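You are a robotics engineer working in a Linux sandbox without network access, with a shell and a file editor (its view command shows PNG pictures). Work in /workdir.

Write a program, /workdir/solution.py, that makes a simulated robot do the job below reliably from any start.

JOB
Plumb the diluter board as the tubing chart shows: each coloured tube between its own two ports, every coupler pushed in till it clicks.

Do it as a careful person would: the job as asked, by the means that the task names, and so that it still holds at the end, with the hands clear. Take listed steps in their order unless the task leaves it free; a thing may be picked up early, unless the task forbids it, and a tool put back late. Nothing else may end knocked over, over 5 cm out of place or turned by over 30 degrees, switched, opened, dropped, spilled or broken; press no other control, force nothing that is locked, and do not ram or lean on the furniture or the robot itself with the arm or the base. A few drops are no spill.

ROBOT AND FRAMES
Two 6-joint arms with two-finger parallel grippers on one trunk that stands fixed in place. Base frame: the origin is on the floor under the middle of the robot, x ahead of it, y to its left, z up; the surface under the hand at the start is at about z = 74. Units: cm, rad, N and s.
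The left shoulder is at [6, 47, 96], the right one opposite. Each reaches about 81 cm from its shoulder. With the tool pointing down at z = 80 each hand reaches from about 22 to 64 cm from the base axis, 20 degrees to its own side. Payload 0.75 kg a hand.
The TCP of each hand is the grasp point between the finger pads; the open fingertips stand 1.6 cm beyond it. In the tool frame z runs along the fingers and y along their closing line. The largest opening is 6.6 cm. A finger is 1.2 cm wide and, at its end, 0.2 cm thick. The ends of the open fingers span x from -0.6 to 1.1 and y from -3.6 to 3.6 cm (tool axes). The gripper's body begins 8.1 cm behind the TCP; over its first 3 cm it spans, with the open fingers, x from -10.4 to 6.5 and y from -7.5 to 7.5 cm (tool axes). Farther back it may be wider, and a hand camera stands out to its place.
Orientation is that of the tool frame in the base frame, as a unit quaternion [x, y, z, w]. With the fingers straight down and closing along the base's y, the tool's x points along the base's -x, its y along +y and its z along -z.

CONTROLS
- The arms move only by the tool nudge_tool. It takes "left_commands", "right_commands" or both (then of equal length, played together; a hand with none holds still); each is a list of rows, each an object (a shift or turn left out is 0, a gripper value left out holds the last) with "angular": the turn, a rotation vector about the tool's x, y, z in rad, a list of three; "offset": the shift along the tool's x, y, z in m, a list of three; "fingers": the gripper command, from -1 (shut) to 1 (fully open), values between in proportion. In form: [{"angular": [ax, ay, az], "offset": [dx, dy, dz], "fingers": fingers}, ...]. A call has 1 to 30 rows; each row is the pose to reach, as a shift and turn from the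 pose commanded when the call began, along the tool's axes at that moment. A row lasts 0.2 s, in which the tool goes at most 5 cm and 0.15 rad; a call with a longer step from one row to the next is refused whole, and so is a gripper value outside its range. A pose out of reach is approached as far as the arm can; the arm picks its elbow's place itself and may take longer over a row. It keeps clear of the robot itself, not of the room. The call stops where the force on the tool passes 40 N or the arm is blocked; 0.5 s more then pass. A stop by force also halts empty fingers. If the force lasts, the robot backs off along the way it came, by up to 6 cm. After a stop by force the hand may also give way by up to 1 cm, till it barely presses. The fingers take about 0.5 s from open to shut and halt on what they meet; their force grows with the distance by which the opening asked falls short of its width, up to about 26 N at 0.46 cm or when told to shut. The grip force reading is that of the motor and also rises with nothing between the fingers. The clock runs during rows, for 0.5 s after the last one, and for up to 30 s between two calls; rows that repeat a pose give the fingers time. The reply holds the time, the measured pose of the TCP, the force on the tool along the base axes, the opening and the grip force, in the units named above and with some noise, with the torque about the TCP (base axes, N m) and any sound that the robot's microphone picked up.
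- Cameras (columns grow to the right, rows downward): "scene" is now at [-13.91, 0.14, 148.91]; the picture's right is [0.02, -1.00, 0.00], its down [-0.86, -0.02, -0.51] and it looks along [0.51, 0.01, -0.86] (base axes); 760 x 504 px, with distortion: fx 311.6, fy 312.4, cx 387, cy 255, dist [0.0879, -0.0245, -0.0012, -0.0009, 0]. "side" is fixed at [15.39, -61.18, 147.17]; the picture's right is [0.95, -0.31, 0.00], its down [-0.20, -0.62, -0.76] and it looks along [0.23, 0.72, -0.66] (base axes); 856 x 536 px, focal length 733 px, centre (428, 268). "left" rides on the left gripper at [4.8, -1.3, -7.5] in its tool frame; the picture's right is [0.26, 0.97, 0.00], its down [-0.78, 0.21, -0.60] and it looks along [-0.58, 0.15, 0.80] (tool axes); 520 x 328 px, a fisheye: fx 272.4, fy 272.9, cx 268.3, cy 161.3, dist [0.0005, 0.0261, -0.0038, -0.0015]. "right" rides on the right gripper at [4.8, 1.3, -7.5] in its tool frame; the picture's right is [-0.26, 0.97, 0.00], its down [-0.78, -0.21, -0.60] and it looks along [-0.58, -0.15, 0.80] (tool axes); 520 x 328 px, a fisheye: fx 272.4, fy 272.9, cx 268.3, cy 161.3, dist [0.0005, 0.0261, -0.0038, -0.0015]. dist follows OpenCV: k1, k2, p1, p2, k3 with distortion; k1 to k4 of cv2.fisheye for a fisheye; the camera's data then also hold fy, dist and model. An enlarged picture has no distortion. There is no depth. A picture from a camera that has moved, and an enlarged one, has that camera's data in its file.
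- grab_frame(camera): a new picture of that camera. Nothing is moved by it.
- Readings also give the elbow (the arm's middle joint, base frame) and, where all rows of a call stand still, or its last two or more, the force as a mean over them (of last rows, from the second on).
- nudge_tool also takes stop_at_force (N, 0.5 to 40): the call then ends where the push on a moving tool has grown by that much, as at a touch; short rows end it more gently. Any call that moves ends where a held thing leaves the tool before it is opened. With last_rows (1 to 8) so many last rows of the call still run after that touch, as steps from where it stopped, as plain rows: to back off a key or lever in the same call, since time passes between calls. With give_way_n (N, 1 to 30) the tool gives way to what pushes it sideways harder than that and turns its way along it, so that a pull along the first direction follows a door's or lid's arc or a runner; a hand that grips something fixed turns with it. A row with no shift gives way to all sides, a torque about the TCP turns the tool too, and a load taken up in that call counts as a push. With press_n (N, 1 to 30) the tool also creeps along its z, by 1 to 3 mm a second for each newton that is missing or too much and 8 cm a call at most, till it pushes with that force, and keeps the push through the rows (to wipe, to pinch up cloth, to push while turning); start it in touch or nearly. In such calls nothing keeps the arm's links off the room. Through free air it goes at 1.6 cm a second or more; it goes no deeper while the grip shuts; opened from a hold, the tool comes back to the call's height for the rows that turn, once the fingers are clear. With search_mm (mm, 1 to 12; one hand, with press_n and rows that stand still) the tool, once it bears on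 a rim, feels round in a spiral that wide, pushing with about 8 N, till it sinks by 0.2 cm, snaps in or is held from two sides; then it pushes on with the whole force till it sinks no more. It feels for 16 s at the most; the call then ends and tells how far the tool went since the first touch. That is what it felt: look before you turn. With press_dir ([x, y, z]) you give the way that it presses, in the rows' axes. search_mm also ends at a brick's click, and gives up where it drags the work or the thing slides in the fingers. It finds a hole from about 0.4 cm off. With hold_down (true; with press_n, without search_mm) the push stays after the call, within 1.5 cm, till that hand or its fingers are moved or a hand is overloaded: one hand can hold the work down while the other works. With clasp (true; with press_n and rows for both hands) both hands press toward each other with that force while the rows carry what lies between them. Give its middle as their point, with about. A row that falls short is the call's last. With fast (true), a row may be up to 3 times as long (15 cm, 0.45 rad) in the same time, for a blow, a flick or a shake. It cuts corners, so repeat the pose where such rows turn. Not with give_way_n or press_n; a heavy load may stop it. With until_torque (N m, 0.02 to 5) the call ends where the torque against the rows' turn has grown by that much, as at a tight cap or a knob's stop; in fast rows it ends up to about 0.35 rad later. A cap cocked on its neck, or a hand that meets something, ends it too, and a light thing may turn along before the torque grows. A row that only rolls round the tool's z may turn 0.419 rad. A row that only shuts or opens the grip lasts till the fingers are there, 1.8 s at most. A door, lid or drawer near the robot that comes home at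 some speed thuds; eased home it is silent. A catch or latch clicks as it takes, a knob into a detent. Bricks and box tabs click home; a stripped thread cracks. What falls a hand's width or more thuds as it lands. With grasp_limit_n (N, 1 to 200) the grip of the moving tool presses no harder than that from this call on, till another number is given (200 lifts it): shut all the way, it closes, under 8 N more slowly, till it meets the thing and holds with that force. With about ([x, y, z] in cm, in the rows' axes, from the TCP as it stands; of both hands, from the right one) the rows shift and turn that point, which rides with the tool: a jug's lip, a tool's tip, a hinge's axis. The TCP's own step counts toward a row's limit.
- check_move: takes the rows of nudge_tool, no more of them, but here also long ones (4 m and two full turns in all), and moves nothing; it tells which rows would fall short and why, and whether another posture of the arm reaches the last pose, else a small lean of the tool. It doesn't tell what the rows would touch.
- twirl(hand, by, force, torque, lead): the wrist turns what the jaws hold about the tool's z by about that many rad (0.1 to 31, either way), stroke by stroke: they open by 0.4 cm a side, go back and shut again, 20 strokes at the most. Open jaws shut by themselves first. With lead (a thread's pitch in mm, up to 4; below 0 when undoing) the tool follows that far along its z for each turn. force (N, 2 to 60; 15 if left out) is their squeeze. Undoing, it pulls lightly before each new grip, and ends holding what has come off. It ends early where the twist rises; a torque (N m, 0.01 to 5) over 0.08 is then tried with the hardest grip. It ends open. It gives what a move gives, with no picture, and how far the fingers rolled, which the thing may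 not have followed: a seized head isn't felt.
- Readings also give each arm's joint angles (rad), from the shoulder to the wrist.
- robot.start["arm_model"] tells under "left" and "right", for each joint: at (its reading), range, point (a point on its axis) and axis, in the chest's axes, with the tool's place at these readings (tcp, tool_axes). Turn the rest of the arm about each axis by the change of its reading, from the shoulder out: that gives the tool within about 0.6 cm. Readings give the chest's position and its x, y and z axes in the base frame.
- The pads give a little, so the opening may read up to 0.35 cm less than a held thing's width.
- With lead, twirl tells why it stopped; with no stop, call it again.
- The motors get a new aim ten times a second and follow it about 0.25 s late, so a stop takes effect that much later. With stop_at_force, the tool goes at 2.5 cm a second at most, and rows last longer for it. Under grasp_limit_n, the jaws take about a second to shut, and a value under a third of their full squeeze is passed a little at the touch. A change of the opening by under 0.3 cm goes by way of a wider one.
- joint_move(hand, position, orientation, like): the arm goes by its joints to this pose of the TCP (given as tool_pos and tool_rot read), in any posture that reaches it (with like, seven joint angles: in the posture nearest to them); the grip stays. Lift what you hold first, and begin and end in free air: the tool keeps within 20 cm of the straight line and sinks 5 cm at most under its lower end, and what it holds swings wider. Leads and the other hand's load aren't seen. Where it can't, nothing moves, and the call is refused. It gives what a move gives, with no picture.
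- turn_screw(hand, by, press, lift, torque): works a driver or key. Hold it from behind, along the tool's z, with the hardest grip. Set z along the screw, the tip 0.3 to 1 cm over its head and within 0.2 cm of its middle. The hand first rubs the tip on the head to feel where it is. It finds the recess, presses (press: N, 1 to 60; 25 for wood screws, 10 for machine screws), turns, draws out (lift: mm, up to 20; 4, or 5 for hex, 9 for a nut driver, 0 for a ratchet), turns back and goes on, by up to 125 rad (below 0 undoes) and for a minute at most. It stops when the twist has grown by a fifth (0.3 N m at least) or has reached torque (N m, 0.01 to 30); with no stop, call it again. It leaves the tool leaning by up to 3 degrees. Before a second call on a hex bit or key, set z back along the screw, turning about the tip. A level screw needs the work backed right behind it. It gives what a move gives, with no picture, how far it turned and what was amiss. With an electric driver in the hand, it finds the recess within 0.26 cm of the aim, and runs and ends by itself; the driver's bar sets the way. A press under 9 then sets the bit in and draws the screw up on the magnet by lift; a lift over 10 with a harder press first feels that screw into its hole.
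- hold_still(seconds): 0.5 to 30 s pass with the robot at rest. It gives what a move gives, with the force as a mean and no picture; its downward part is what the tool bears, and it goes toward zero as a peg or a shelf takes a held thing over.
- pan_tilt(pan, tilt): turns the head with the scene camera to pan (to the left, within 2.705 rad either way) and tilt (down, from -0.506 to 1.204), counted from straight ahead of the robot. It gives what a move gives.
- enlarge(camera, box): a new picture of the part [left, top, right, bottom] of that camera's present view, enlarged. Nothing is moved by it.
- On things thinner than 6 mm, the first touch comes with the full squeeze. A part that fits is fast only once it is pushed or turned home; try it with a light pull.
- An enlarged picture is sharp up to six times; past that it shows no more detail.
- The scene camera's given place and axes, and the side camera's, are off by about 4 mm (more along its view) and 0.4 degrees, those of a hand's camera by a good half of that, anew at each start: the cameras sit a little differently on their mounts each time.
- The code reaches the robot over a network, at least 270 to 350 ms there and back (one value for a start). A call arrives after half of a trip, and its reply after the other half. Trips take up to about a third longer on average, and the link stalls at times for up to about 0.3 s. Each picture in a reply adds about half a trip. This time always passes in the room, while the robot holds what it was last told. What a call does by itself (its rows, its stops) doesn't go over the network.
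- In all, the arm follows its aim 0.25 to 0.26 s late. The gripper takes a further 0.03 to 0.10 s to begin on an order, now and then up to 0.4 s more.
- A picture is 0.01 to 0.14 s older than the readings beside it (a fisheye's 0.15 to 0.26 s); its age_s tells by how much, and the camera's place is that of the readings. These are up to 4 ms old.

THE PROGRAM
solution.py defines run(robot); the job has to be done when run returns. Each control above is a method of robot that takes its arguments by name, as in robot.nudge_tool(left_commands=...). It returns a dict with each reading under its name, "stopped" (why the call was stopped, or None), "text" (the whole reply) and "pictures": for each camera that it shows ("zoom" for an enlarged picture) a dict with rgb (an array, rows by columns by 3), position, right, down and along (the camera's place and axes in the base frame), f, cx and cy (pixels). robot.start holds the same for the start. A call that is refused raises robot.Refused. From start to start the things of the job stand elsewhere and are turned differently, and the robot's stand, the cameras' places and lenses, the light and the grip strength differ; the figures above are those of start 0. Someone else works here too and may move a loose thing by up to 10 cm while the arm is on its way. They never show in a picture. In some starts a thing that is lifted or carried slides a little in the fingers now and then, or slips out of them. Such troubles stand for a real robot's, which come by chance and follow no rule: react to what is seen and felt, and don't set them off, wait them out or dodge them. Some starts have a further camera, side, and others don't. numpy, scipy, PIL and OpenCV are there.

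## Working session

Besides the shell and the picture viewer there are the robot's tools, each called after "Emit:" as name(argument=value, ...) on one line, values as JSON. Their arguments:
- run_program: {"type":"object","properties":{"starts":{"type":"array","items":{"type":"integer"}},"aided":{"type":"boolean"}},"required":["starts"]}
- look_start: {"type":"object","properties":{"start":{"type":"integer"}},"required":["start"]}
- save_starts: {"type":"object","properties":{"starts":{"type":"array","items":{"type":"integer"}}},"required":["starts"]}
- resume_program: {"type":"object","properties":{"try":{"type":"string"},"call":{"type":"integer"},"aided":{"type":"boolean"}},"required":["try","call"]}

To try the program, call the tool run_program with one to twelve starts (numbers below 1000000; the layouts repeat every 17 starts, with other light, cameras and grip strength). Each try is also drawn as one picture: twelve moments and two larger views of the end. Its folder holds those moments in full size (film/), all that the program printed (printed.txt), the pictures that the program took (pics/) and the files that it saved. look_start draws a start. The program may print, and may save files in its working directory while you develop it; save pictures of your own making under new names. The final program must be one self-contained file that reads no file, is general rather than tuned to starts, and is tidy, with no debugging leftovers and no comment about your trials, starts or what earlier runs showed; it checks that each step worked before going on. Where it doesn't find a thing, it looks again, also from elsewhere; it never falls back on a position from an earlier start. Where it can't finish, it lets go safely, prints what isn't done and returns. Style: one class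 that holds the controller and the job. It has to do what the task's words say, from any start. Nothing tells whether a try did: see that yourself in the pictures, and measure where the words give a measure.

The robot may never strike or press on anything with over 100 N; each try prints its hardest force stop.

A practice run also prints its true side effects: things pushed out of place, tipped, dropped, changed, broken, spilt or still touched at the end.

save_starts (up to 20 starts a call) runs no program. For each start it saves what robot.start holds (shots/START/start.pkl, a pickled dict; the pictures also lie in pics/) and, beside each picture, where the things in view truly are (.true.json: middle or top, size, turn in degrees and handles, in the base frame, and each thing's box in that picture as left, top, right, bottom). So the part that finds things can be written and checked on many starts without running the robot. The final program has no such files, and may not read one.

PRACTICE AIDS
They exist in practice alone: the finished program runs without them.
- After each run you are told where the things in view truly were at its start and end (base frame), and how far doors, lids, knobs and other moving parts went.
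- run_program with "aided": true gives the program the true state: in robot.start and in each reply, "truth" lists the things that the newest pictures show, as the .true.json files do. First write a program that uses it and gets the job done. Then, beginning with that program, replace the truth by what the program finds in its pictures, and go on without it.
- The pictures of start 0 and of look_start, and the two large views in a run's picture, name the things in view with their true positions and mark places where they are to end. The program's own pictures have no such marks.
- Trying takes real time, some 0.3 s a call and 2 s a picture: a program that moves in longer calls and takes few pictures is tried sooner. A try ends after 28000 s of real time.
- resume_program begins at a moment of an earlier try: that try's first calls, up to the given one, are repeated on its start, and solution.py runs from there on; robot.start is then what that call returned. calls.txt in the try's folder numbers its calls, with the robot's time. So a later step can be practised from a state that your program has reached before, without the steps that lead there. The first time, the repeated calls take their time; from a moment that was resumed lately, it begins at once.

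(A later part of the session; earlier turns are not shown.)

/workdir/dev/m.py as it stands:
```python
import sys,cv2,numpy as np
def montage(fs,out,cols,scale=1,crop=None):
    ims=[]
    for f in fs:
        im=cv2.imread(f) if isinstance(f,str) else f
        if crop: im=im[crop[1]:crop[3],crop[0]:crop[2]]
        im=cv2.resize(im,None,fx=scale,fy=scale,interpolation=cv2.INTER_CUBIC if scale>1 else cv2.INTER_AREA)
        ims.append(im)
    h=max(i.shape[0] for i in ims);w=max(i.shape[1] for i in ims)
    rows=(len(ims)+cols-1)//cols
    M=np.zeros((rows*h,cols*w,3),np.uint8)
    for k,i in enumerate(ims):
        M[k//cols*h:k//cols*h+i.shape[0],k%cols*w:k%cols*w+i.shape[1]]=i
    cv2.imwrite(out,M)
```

View /workdir/view/a.png

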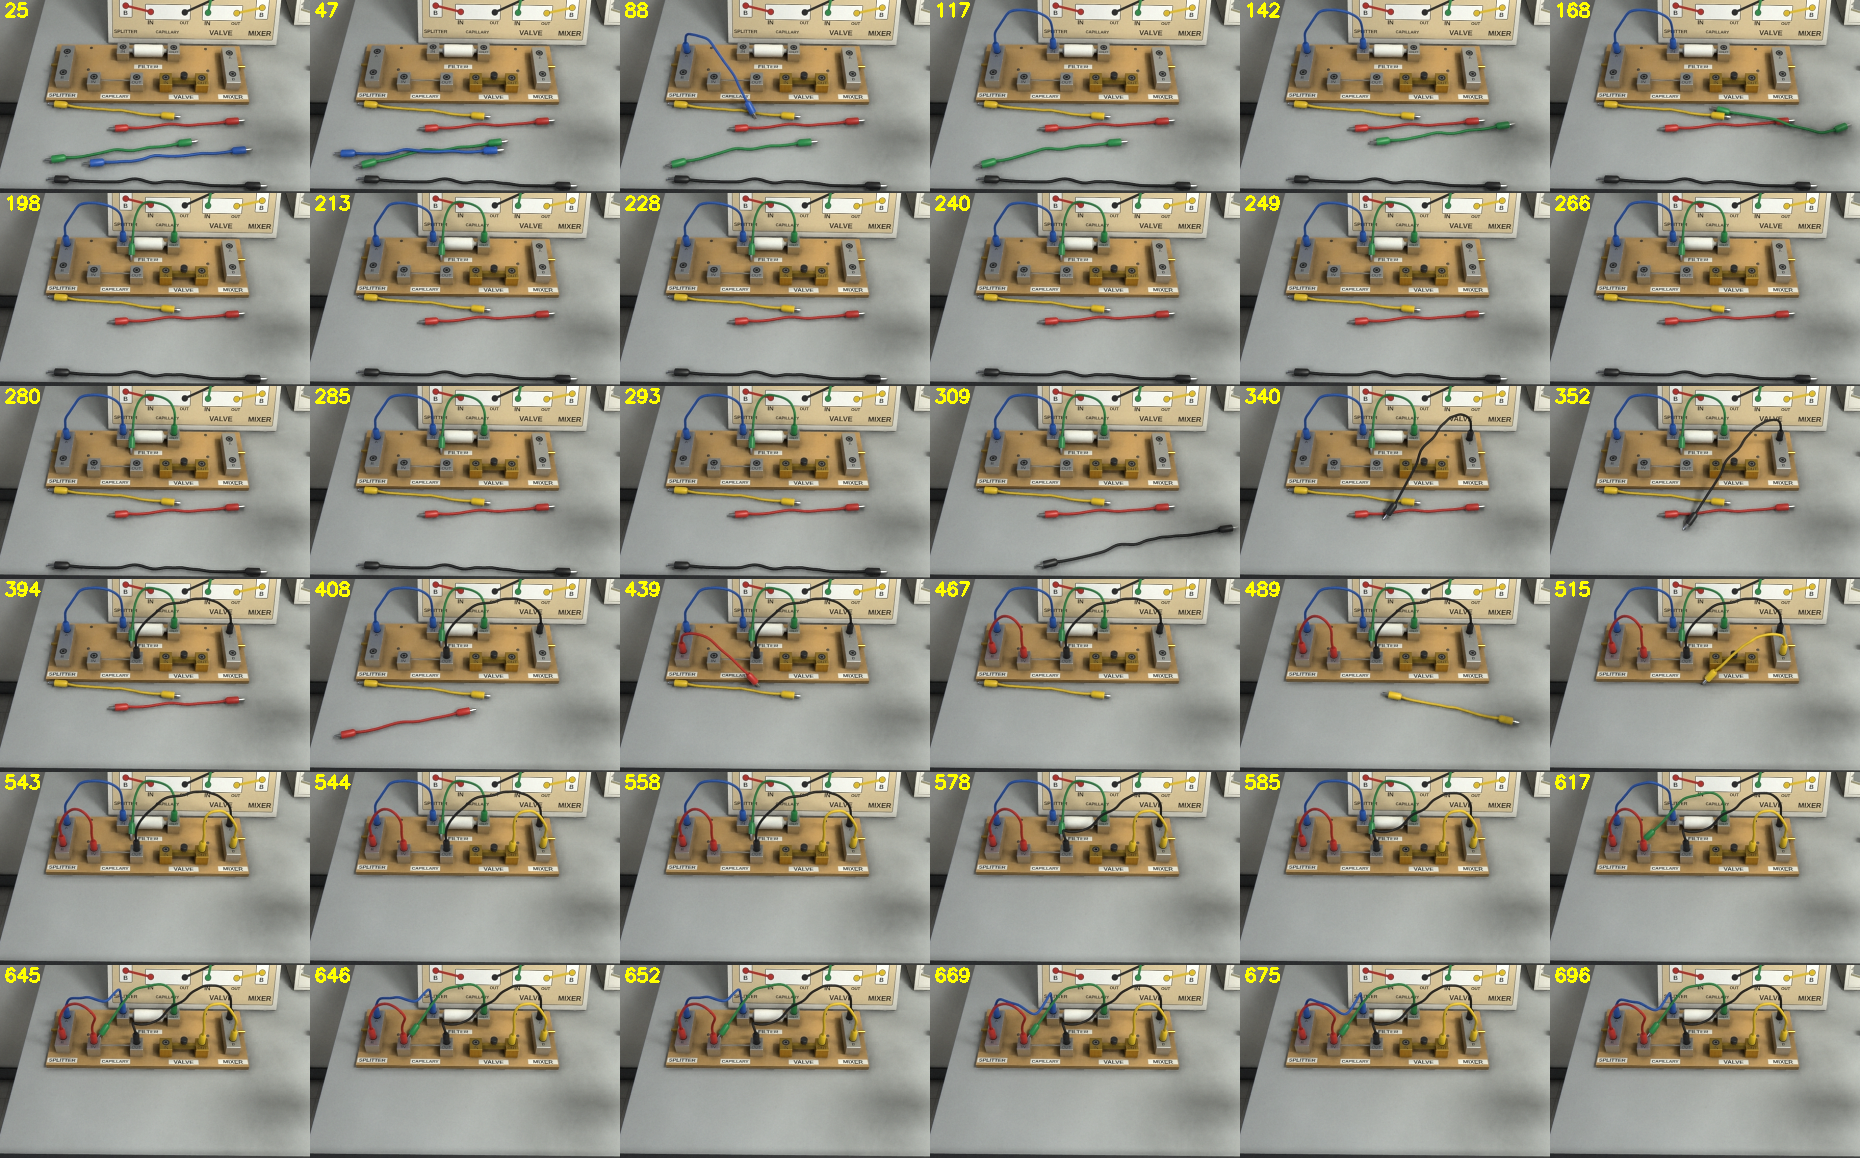

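```bash
cd /workdir && python dev/s.py 033_start68004 290 530; cat dev/vv.py; cat dev/pp.py
```

```text
===== 033_start68004
291.7 #114 drive r 26 to [28.00 -45.00 102.00] err [-0.07 -0.09 0.10] dq (0, -7, 2, -5, -1, -5) w 4.96 F (5, 1, 2) 
291.7 #114 < advance None 
291.7 #115 seen green pic38 [31.89 2.74 74.74] [-0.11 0.99 -0.00] true-seen [0.31 -0.24 -0.04]
291.7 #115 seen green pic38 [35.74 -23.36 74.86] [0.28 -0.93 -0.24] true-seen [0.76 -0.84 -0.16]
291.7 #115 seen red pic38 [35.03 7.28 74.74] [-0.04 1.00 -0.00] true-seen [0.37 -0.18 -0.04]
291.7 #115 seen red pic38 [36.86 -17.29 74.74] [0.12 -0.99 -0.00] true-seen [0.64 -0.51 -0.04]
291.7 #115 seen yellow pic38 [38.05 -3.67 74.74] [-0.12 -0.99 -0.00] true-seen [0.55 -0.43 -0.04]
291.7 #115 seen yellow pic38 [41.27 20.88 74.74] [0.12 0.99 -0.00] true-seen [0.13 -0.18 -0.04]
291.7 #115 seen black pic38 [22.41 -19.40 74.74] [0.01 -1.00 -0.00] true-seen [0.39 -0.70 -0.04]
291.7 #115 seen black pic38 [23.59 18.18 74.74] [0.05 1.00 -0.00] true-seen [0.11 -0.28 -0.04]
291.7 #115 > advance green PLAN 5.3 r a52 -14,-25>valve in h90
291.7 #115 > approach green PLAN 5.3 r a52 -14,-25>valve in h90
300.1 #117 drive r 22 to [34.87 -20.56 81.99] err [-0.02 0.07 -0.13] dq (1, 5, -3, 0, 1, 0) w 4.96 F (-4, -4, 2) 
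300.1 #118 fit_coupler pic39 green at [35.33 -23.36 74.05] d [-0.41 0.00 -0.82] ax [0.23 -0.96 -0.13] deg 7.45 m 0.88 0.96
300.1 #118 < approach (PLAN 5.3 r a52 -14,-25>valve in h90, ([35.33 -23.36 74.05], [0.23 -0.96 -0.13])) 
300.1 #118 > pick right green PLAN 5.3 r a52 -14,-25>valve in h90 ([35.33 -23.36 74.05], [0.23 -0.96 -0.13])
304.2 #119 drive r 9 to [34.76 -21.26 77.38] err [0.03 0.06 -0.17] dq (1, 4, -1, -3, -4, -2) w 2.67 F (0, 1, 3) 
304.2 #120 fit_coupler pic40 green at [35.14 -23.40 74.28] d [-0.19 -0.04 0.23] ax [0.21 -0.98 0.01] deg 8.24 m 0.86 0.95
307.2 #121 drive r 7 to [34.76 -21.87 75.34] err [0.01 -0.04 -0.07] dq (-1, 1, 1, -1, -2, 1) w 2.67 F (0, 0, 2) 
307.2 #122 fit_coupler pic41 green at [35.05 -23.46 74.21] d [-0.09 -0.06 -0.07] ax [0.21 -0.98 -0.00] deg 0.53 m 0.91 0.88
309.1 #123 grip r 0 -> 1.27 33.10
309.1 #123 < pick True 
309.1 #123 > deliver right green [31.89 2.74 74.74]
319.2 #125 drive r 42 to [45.95 -5.56 84.32] err [0.02 -0.16 0.04] dq (-3, -1, -4, -16, 7, 5) w 1.27 F (-2, -2, 2) 
319.2 #125 > plug right green valve in
319.2 #125 > find_port right green valve in
319.2 #126 fit_coupler pic42 green at [45.98 -4.62 82.76] d [0.01 0.10 -0.07] ax [0.00 -0.04 -1.00] deg 1.65 m 0.82 0.90
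319.2 #126 fit_port pic42 NONE
319.2 #126 SIGHT held [0.56 -0.01 1.86] a53.0 y-0.1 
321.3 #127 drive r 2 to [45.99 -7.21 84.36] err [0.06 -0.07 -0.24] dq (-2, 6, -3, 1, 2, -2) w 1.27 F (8, 6, -3) 
321.3 #128 fit_coupler pic43 green at [46.05 -6.20 82.52] d [0.00 -0.00 0.00] ax [0.00 -0.04 -1.00] deg 0.01 m 0.81 0.95
321.3 #128 fit_port pic43 NONE
321.3 #128 SIGHT held [0.56 -0.01 1.85] a53.0 y-0.1 
323.4 #129 drive r 2 to [44.85 -7.79 84.42] err [0.03 0.02 -0.19] dq (2, 2, -1, -4, -7, 3) w 1.27 F (8, 4, -4) 
323.4 #130 fit_coupler pic44 green at [44.88 -6.70 82.63] d [-0.00 -0.00 -0.00] ax [0.00 -0.04 -1.00] deg 0.03 m 0.81 0.85
323.4 #130 fit_port pic44 NONE
323.4 #130 SIGHT held [0.56 -0.01 1.85] a53.1 y-0.1 
325.7 #131 drive r 3 to [47.28 -8.26 84.23] err [-0.09 -0.20 -0.02] dq (-1, -6, 10, -1, -3, -7) w 1.27 F (-6, -3, 2) 
325.7 #132 fit_coupler pic45 green at [47.20 -7.38 82.60] d [0.00 0.00 0.00] ax [0.01 -0.05 -1.00] deg 0.05 m 0.81 1.00
325.7 #132 fit_port pic45 NONE
325.7 #132 SIGHT held [0.56 -0.02 1.85] a53.0 y-0.1 
325.7 #132 < find_port None 
325.7 #132 < plug False 
325.7 #132 < deliver False 
325.7 #132 > put_down right green [31.89 2.74 74.74]
341.4 #134 drive r 45 to [34.83 -28.11 76.29] err [0.01 -0.11 -0.20] dq (-2, 7, -3, 0, 2, 0) w 1.27 F (-4, -4, 2) 
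341.4 #134 < put_down None 
341.4 #134 > let_go right
342.6 #135 grip r 2.70 -> 2.67 0.00
344.4 #136 drive r 5 to [34.60 -25.69 80.21] err [-0.15 0.01 -0.22] dq (2, 6, -1, 4, 1, 1) w 2.67 F (0, -1, -4) 
344.4 #136 < let_go None 
349.8 #137 drive r 23 to [28.00 -45.00 102.00] err [-0.09 0.07 0.06] dq (-4, -4, 1, 8, 2, -3) w 4.96 F (5, 0, 1) 
349.8 #137 < advance None 
349.8 #138 seen green pic46 [35.39 -29.17 74.74] [0.37 -0.93 -0.00] true-seen [0.71 -0.83 -0.04]
349.8 #138 seen green pic46 [39.47 -3.59 74.74] [0.20 0.98 -0.00] true-seen [0.63 -0.41 -0.04]
349.8 #138 seen red pic46 [35.03 7.28 74.74] [-0.04 1.00 -0.00] true-seen [0.37 -0.18 -0.04]
349.8 #138 seen red pic46 [36.87 -17.25 74.74] [0.14 -0.99 -0.00] true-seen [0.63 -0.55 -0.04]
349.8 #138 seen yellow pic46 [38.12 -3.74 74.74] [-0.11 -0.99 -0.00] true-seen [0.48 -0.36 -0.04]
349.8 #138 seen yellow pic46 [41.25 20.89 74.74] [0.07 1.00 -0.00] true-seen [0.15 -0.19 -0.04]
349.8 #138 seen black pic46 [22.39 -19.42 74.74] [0.00 -1.00 -0.00] true-seen [0.41 -0.68 -0.04]
349.8 #138 seen black pic46 [23.59 18.20 74.74] [0.05 1.00 -0.00] true-seen [0.11 -0.30 -0.04]
349.8 #138 > advance green PLAN 9.3 r a52 -15,-31>filter out h80
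349.8 #138 > approach green PLAN 9.3 r a52 -15,-31>filter out h80
367.2 #141 drive r 22 to [33.87 -25.30 81.18] err [-0.07 -0.01 -0.19] dq (2, 3, 4, -3, -6, 1) w 4.96 F (-3, -3, 1) 
367.2 #142 fit_coupler pic47 green at [34.83 -29.08 74.33] d [-0.57 0.09 -0.41] ax [0.43 -0.90 0.01] deg 3.79 m 0.82 0.95
367.2 #142 < approach (PLAN 9.3 r a52 -15,-31>filter out h80, ([34.83 -29.08 74.33], [0.43 -0.90 0.01])) 
367.2 #142 > pick right green PLAN 9.3 r a52 -15,-31>filter out h80 ([34.83 -29.08 74.33], [0.43 -0.90 0.01])
371.2 #143 drive r 8 to [33.85 -26.74 77.39] err [-0.01 -0.01 -0.15] dq (-2, 3, 0, 2, -4, -4) w 2.67 F (1, 1, 2) 
371.2 #144 fit_coupler pic48 green at [34.67 -29.11 74.28] d [-0.16 -0.03 -0.05] ax [0.43 -0.90 -0.00] deg 0.33 m 0.87 0.89
374.1 #145 drive r 7 to [34.05 -27.67 75.37] err [-0.02 0.06 -0.07] dq (2, 2, 0, -3, -3, 6) w 2.67 F (1, 2, 1) 
374.1 #146 fit_coupler pic49 green at [34.59 -29.16 74.25] d [-0.07 -0.05 -0.03] ax [0.43 -0.90 -0.00] deg 0.03 m 0.87 0.88
376.1 #147 grip r 0 -> 1.27 33.50
376.1 #147 < pick True 
376.1 #147 > deliver right green [39.47 -3.59 74.74]
388.0 #149 drive r 51 to [54.64 -7.62 84.41] err [-0.14 -0.12 -0.00] dq (0, -5, 8, -6, 0, -11) w 1.27 F (-7, -4, 2) 
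388.0 #149 > plug right green filter out
388.0 #149 > find_port right green filter out
388.0 #150 fit_coupler pic50 green at [54.71 -6.71 82.73] d [0.02 0.03 -0.06] ax [0.01 -0.01 -1.00] deg 0.41 m 0.76 0.82
388.0 #150 fit_port pic50 d [-0.66 -0.42 -0.12] n [-0.05 0.03 1.00]
388.0 #150 SIGHT tip-port(fwd,left,up) [-1.48 -0.59 2.59] tilt [0.44 2.19] held [0.67 -0.01 1.86] a52.5 y-0.2 
388.0 #150 < find_port ([54.47 -5.26 77.98], [-0.05 0.03 1.00]) 
388.0 #150 > line_up right green filter out [54.47 -5.26 77.98] [-0.05 0.03 1.00]
391.0 #151 drive r 7 to [54.05 -6.18 82.96] err [0.04 -0.04 0.20] dq (-1, -3, 0, -1, 2, 0) w 1.27 F (-7, -4, 2) 
391.0 #152 fit_coupler pic51 green at [54.36 -5.21 81.48] d [-0.00 -0.00 0.00] ax [0.05 -0.03 -1.00] deg 0.20 m 0.78 0.82
391.0 #152 fit_port pic51 d [-0.05 0.04 0.06] n [-0.05 0.03 1.00]
391.0 #152 SIGHT tip-port(fwd,left,up) [-0.06 -0.12 1.33] tilt [-0.04 -0.05] held [0.68 -0.01 1.86] a52.7 y-0.2 
393.8 #153 drive r 6 to [54.02 -6.16 82.42] err [0.00 -0.02 0.07] dq (-1, -1, -1, -3, 2, 5) w 1.27 F (-6, -4, 3) 
393.8 #154 fit_coupler pic52 green at [54.31 -5.05 80.76] d [0.03 0.11 -0.05] ax [0.05 -0.04 -1.00] deg 0.76 m 0.82 0.93
393.8 #154 fit_port pic52 d [-0.05 0.00 -0.01] n [-0.05 0.03 1.00]
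393.8 #154 SIGHT tip-port(fwd,left,up) [0.07 -0.07 0.63] tilt [-0.72 -0.13] held [0.64 -0.02 1.98] a53.4 y-0.4 
396.4 #155 drive r 6 to [53.94 -6.29 82.45] err [-0.02 0.03 -0.03] dq (1, 0, 1, 1, -3, 0) w 1.27 F (-7, -4, 2) 
396.4 #156 fit_coupler pic53 green at [54.21 -5.11 80.70] d [-0.00 0.00 -0.00] ax [0.05 -0.03 -1.00] deg 0.03 m 0.81 0.93
396.4 #156 fit_port pic53 d [-0.01 -0.01 -0.01] n [-0.05 0.03 1.00]
396.4 #156 SIGHT tip-port(fwd,left,up) [0.04 0.01 0.58] tilt [-0.07 -0.05] held [0.64 -0.02 1.98] a53.4 y-0.4 
396.4 #156 < line_up ([54.35 -5.23 78.02], [-0.05 0.03 1.00]) 
399.3 #157 push r 8 to [53.98 -6.28 81.34] err [-0.00 0.07 0.06] dq (1, -1, 3, 10, -3, -6) w 1.27 F (-3, -3, 4) 
399.3 #158 fit_coupler pic54 green at [54.28 -5.04 79.69] d [0.01 0.02 0.00] ax [0.05 -0.00 -1.00] deg 1.24 m 0.84 0.80
399.3 #158 fit_port pic54 d [-0.05 0.05 -0.03] n [-0.05 0.03 1.00]
399.3 #158 SIGHT tip-port(fwd,left,up) [0.15 -0.05 -0.41] tilt [1.52 -0.05] held [0.63 -0.02 2.00] a52.2 y-0.4 
399.3 #158 > push_home right [54.30 -5.18 78.00] [-0.05 0.03 1.00]
402.5 #159 !! None heard: snap
402.5 #159 push r 8 to [54.01 -6.24 80.61] err [-0.02 -0.01 -0.38] dq (0, 6, 5, 21, -5, -13) w 1.27 F (1, 2, 20) 
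402.5 #159 < push_home None 
403.7 #160 push r 2 to [54.00 -6.24 80.23] err [-0.02 0.01 0.07] dq (1, -2, 2, 0, -2, 3) w 1.27 F (-8, -7, 5) 
403.7 #160 < plug True 
403.7 #160 < deliver True 
403.7 #160 > let_go right
405.0 #161 grip r 2.70 -> 2.67 0.20
406.6 #162 drive r 4 to [53.41 -9.33 83.75] err [-0.01 0.01 -0.21] dq (2, 2, 1, -2, -6, -5) w 2.67 F (8, 4, -4) 
406.6 #162 < let_go None 
414.9 #164 drive r 33 to [28.00 -45.00 102.00] err [-0.06 0.03 0.14] dq (5, -4, -2, -4, 4, 2) w 4.96 F (5, 2, 1) 
414.9 #164 < advance None 
414.9 #165 seen green pic55 [52.56 5.01 77.19] [-0.06 0.04 -1.00] true-seen [0.44 -0.11 -0.39]
414.9 #165 seen red pic55 [36.87 -17.31 74.74] [0.12 -0.99 -0.00] true-seen [0.63 -0.49 -0.04]
414.9 #165 seen red pic55 [35.02 7.29 74.74] [-0.05 1.00 -0.00] true-seen [0.38 -0.19 -0.04]
414.9 #165 seen yellow pic55 [38.13 -3.75 74.74] [-0.08 -1.00 -0.00] true-seen [0.47 -0.35 -0.04]
414.9 #165 seen yellow pic55 [41.25 20.88 74.74] [0.07 1.00 -0.00] true-seen [0.15 -0.18 -0.04]
414.9 #165 seen black pic55 [22.39 -19.42 74.74] [0.00 -1.00 -0.00] true-seen [0.41 -0.68 -0.04]
414.9 #165 seen black pic55 [23.58 18.19 74.74] [0.05 1.00 -0.00] true-seen [0.12 -0.29 -0.04]
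414.9 #165 > advance green PLAN 5.2 l a52 2,4>valve in h-20
414.9 #165 > approach green PLAN 5.2 l a52 2,4>valve in h-20
424.1 #167 drive l 28 to [48.63 5.13 83.85] err [-0.15 -0.09 0.20] dq (3, -5, 4, -3, 0, 5) w 5.03 F (-4, 5, 3) 
424.1 #168 fit_coupler pic56 green at [51.04 4.75 76.87] d [-1.52 -0.26 -0.32] ax [0.10 0.01 -0.99] deg 9.43 m 0.93 0.57
424.1 #168 < approach (PLAN 5.2 l a52 2,4>valve in h-20, ([51.04 4.75 76.87], [0.10 0.01 -0.99])) 
424.1 #168 > pick left green PLAN 5.2 l a52 2,4>valve in h-20 ([51.04 4.75 76.87], [0.10 0.01 -0.99])
428.3 #169 drive l 9 to [48.71 4.84 80.05] err [0.00 -0.05 0.20] dq (-1, -5, -1, 11, -3, -8) w 2.73 F (-2, 6, 3) 
428.3 #170 fit_coupler pic57 green at [51.85 5.36 76.09] d [0.82 0.60 -0.78] ax [0.10 0.14 -0.99] deg 7.49 m 0.65 0.43
428.3 #171 fit_coupler pic58 green at [51.78 5.36 76.17] d [0.74 0.60 -0.70] ax [0.47 0.19 -0.86] deg 24.65 m 0.77 0.55
432.2 #172 drive l 8 to [50.85 5.33 77.66] err [-0.65 -0.27 0.77] dq (18, -15, 12, -1, 28, 11) w 2.98 F (-25, 21, 19) 
432.2 #173 fit_coupler pic59 green at [51.94 5.31 76.84] d [0.15 -0.05 0.67] ax [0.51 0.15 -0.85] deg 3.24 m 0.38 0.32
432.2 #174 fit_coupler pic60 green at [54.12 5.38 76.91] d [2.34 0.02 0.74] ax [0.84 0.12 -0.53] deg 29.47 m 0.54 0.34
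432.2 #174 < pick False 
432.2 #174 > let_go left
434.6 #175 grip l 2.70 -> 3.01 9.00
436.2 #176 drive l 4 to [46.82 5.20 81.52] err [-0.06 0.03 -0.31] dq (0, 5, 2, -5, -2, 7) w 2.73 F (5, -7, -5) 
436.2 #176 < let_go None 
444.3 #178 drive l 32 to [28.00 45.00 102.00] err [-0.09 -0.13 0.01] dq (5, -5, 4, 1, -3, 5) w 5.03 F (5, -1, 0) 
444.3 #178 < advance None 
444.3 #179 seen green pic61 [52.56 5.01 77.19] [-0.06 0.04 -1.00] true-seen [0.44 -0.11 -0.39]
444.3 #179 seen red pic61 [35.03 7.29 74.74] [-0.04 1.00 -0.00] true-seen [0.37 -0.19 -0.04]
444.3 #179 seen red pic61 [36.86 -17.29 74.74] [0.12 -0.99 -0.00] true-seen [0.64 -0.51 -0.04]
444.3 #179 seen yellow pic61 [38.13 -3.75 74.74] [-0.09 -1.00 -0.00] true-seen [0.47 -0.35 -0.04]
444.3 #179 seen yellow pic61 [41.25 20.88 74.74] [0.08 1.00 -0.00] true-seen [0.15 -0.18 -0.04]
444.3 #179 seen black pic61 [22.41 -19.42 74.74] [0.01 -1.00 -0.00] true-seen [0.39 -0.68 -0.04]
444.3 #179 seen black pic61 [23.59 18.18 74.74] [0.05 1.00 -0.00] true-seen [0.11 -0.28 -0.04]
444.3 #179 > advance green PLAN 7.4 l a52 2,4>valve in h-20
444.3 #179 > approach green PLAN 7.4 l a52 2,4>valve in h-20
453.5 #181 drive l 28 to [48.63 5.09 83.85] err [-0.14 -0.20 0.06] dq (4, 0, -2, -3, 1, 1) w 5.03 F (-4, 6, 2) 
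453.5 #182 fit_coupler pic62 green at [51.10 4.74 76.87] d [-1.46 -0.27 -0.32] ax [0.08 0.03 -1.00] deg 7.82 m 0.93 0.61
453.5 #182 < approach (PLAN 7.4 l a52 2,4>valve in h-20, ([51.10 4.74 76.87], [0.08 0.03 -1.00])) 
453.5 #182 > pick left green PLAN 7.4 l a52 2,4>valve in h-20 ([51.10 4.74 76.87], [0.08 0.03 -1.00])
457.5 #183 drive l 8 to [48.84 4.80 80.10] err [0.02 -0.08 0.23] dq (-1, -6, 2, 0, -5, -1) w 2.73 F (-4, 6, 3) 
457.5 #184 fit_coupler pic63 green at [52.07 5.25 76.21] d [0.96 0.51 -0.66] ax [0.25 0.11 -0.96] deg 11.42 m 0.74 0.46
457.5 #185 fit_coupler pic64 green at [51.59 5.20 76.35] d [0.49 0.46 -0.52] ax [0.32 0.15 -0.94] deg 16.08 m 0.76 0.57
461.2 #186 drive l 8 to [50.53 5.16 77.74] err [-0.45 -0.18 0.52] dq (13, -10, 4, 15, 20, -10) w 2.94 F (-23, 18, 15) 
461.2 #187 fit_coupler pic65 green at [51.41 5.53 77.11] d [-0.18 0.33 0.77] ax [0.10 0.33 -0.94] deg 16.24 m 0.20 0.39
461.2 #188 fit_coupler pic66 green at [50.15 4.41 78.57] d [-1.44 -0.79 2.23] ax [0.60 0.35 -0.72] deg 23.54 m 0.35 0.48
461.2 #188 < pick False 
461.2 #188 > let_go left
463.6 #189 grip l 2.70 -> 2.95 8.10
465.3 #190 drive l 4 to [46.55 5.22 81.12] err [-0.12 0.03 -0.31] dq (2, 6, -3, 7, 3, 3) w 2.73 F (4, -6, -5) 
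465.3 #190 < let_go None 
473.3 #192 drive l 32 to [28.00 45.00 102.00] err [-0.03 -0.07 0.07] dq (4, -4, 0, -1, -1, 6) w 5.03 F (5, 0, 1) 
473.3 #192 < advance None 
473.3 #193 seen green pic67 [52.53 5.01 77.19] [-0.06 0.04 -1.00] true-seen [0.47 -0.11 -0.39]
473.3 #193 seen red pic67 [35.04 7.28 74.74] [-0.04 1.00 -0.00] true-seen [0.36 -0.18 -0.04]
473.3 #193 seen red pic67 [36.86 -17.29 74.74] [0.12 -0.99 -0.00] true-seen [0.64 -0.51 -0.04]
473.3 #193 seen yellow pic67 [38.13 -3.74 74.74] [-0.08 -1.00 -0.00] true-seen [0.47 -0.36 -0.04]
473.3 #193 seen yellow pic67 [41.25 20.87 74.74] [0.08 1.00 -0.00] true-seen [0.15 -0.17 -0.04]
473.3 #193 seen black pic67 [22.41 -19.41 74.74] [0.01 -1.00 -0.00] true-seen [0.39 -0.69 -0.04]
473.3 #193 seen black pic67 [23.59 18.18 74.74] [0.05 1.00 -0.00] true-seen [0.11 -0.28 -0.04]
473.3 #193 > advance green PLAN 14.7 l a52 2,4>valve in h-20
473.3 #193 > approach green PLAN 14.7 l a52 2,4>valve in h-20
483.1 #195 drive l 28 to [48.60 5.16 83.85] err [-0.32 -0.21 0.08] dq (6, -4, 2, 4, 2, -2) w 5.03 F (-5, 6, 3) 
483.1 #196 fit_coupler pic68 green at [51.09 4.76 76.83] d [-1.45 -0.26 -0.36] ax [0.14 0.01 -0.99] deg 11.46 m 0.95 0.62
483.1 #196 < approach (PLAN 14.7 l a52 2,4>valve in h-20, ([51.09 4.76 76.83], [0.14 0.01 -0.99])) 
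483.1 #196 > pick left green PLAN 14.7 l a52 2,4>valve in h-20 ([51.09 4.76 76.83], [0.14 0.01 -0.99])
487.3 #197 drive l 9 to [48.66 4.87 79.94] err [-0.02 -0.06 0.19] dq (-1, -6, 3, 3, -6, -4) w 2.73 F (-5, 6, 2) 
487.3 #198 fit_coupler pic69 green at [52.02 5.37 75.97] d [0.93 0.62 -0.87] ax [0.47 0.10 -0.87] deg 21.04 m 0.72 0.45
487.3 #199 fit_coupler pic70 green at [52.04 5.41 75.95] d [0.96 0.65 -0.88] ax [0.46 0.11 -0.88] deg 20.53 m 0.71 0.48
487.3 #199 < pick False 
487.3 #199 > let_go left
489.8 #200 grip l 2.70 -> 2.73 0.00
491.4 #201 drive l 4 to [45.21 4.98 83.15] err [-0.11 0.03 -0.29] dq (3, 6, 0, -1, 5, 9) w 2.73 F (4, -6, -4) 
491.4 #201 < let_go None 
499.6 #203 drive l 33 to [28.00 45.00 102.00] err [-0.06 -0.07 0.06] dq (-1, -5, 2, 5, -2, 0) w 5.03 F (4, 0, 2) 
499.6 #203 < advance None 
499.6 #204 seen green pic71 [52.61 5.01 77.19] [0.06 0.04 -1.00] true-seen [0.39 -0.11 -0.39]
499.6 #204 seen red pic71 [35.03 7.28 74.74] [-0.04 1.00 -0.00] true-seen [0.37 -0.18 -0.04]
499.6 #204 seen red pic71 [36.86 -17.29 74.74] [0.12 -0.99 -0.00] true-seen [0.64 -0.51 -0.04]
499.6 #204 seen yellow pic71 [38.11 -3.75 74.74] [-0.09 -1.00 -0.00] true-seen [0.49 -0.35 -0.04]
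499.6 #204 seen yellow pic71 [41.24 20.90 74.74] [0.04 1.00 -0.00] true-seen [0.16 -0.20 -0.04]
499.6 #204 seen black pic71 [22.40 -19.41 74.74] [0.01 -1.00 -0.00] true-seen [0.40 -0.69 -0.04]
499.6 #204 seen black pic71 [23.60 18.20 74.74] [0.05 1.00 -0.00] true-seen [0.10 -0.30 -0.04]
499.6 #204 > advance green PLAN 20.6 l a70 2,4>-13,-6 h-0
499.6 #204 > approach green PLAN 20.6 l a70 2,4>-13,-6 h-0
512.2 #207 drive l 38 to [47.24 6.67 85.65] err [-0.07 -0.18 0.22] dq (1, -6, -1, 1, -10, -3) w 5.03 F (-3, 4, 3) 
512.2 #208 fit_coupler pic72 green at [51.72 5.96 76.06] d [-0.89 0.94 -1.14] ax [0.80 -0.28 -0.52] deg 56.25 m 0.34 0.36
512.2 #209 fit_coupler pic73 green at [51.26 6.00 74.85] d [-1.35 0.99 -2.35] ax [-0.17 -0.10 -0.98] deg 15.49 m 0.54 0.40
512.2 #209 < approach None 
524.7 #211 drive l 38 to [28.00 45.00 102.00] err [-0.13 -0.03 0.07] dq (-1, -6, 2, 4, 1, 1) w 5.03 F (4, -1, 0) 
524.7 #211 < advance None 
524.7 #212 seen green pic74 [52.55 5.01 77.19] [-0.06 0.04 -1.00] true-seen [0.45 -0.11 -0.39]
524.7 #212 seen red pic74 [35.03 7.28 74.74] [-0.04 1.00 -0.00] true-seen [0.37 -0.18 -0.04]
524.7 #212 seen red pic74 [36.86 -17.29 74.74] [0.12 -0.99 -0.00] true-seen [0.64 -0.51 -0.04]
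524.7 #212 seen yellow pic74 [38.10 -3.75 74.74] [-0.10 -1.00 -0.00] true-seen [0.50 -0.35 -0.04]
524.7 #212 seen yellow pic74 [41.24 20.91 74.74] [0.05 1.00 -0.00] true-seen [0.16 -0.21 -0.04]
524.7 #212 seen black pic74 [22.41 -19.42 74.74] [0.01 -1.00 -0.00] true-seen [0.39 -0.68 -0.04]
524.7 #212 seen black pic74 [23.59 18.19 74.74] [0.05 1.00 -0.00] true-seen [0.11 -0.29 -0.04]
524.7 #212 > advance green PLAN 16.6 r a52 2,4>-13,-6 h-0
524.7 #212 > approach green PLAN 16.6 r a52 2,4>-13,-6 h-0
import sys; sys.path.insert(0,'/workdir/dev')
from m import montage
import cv2
# vv.py cols size run:ids run:ids ...
cols=int(sys.argv[1]); size=int(sys.argv[2]); ims=[]
for a in sys.argv[3:]:
    run,spec=a.split(':'); ids=[]
    for p in spec.split(','):
        a,*b=p.split('-'); ids+=range(int(a),int((b or [a])[0])+1)
    for i in ids:
        im=cv2.imread('/workdir/runs/%s/dbg/%03d.jpg'%(run,i))
        if im is not None:
            im=cv2.resize(im,None,fx=size/max(im.shape),fy=size/max(im.shape),interpolation=cv2.INTER_AREA)
            cv2.putText(im,run[-2:],(im.shape[1]-30,14),0,0.5,(0,255,255),1); ims.append(im)
montage(ims,'/workdir/view/a.png',cols)
import sys,glob; sys.path.insert(0,'/workdir/dev')
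from m import montage
import cv2
# pp.py run cols size first last
run,cols,size,a,b=sys.argv[1],*map(int,sys.argv[2:6]); ims=[]
for f in sorted(glob.glob('/workdir/runs/%s/pics/*_zoom.png'%run)):
    n=int(f.split('/')[-1].split('_')[0])
    if a<=n<=b:
        im=cv2.imread(f); im=cv2.resize(im,None,fx=size/max(im.shape),fy=size/max(im.shape),interpolation=cv2.INTER_AREA)
        cv2.putText(im,str(n),(4,16),0,0.6,(0,255,255),2); ims.append(im)
montage(ims,'/workdir/view/a.png',cols)
```

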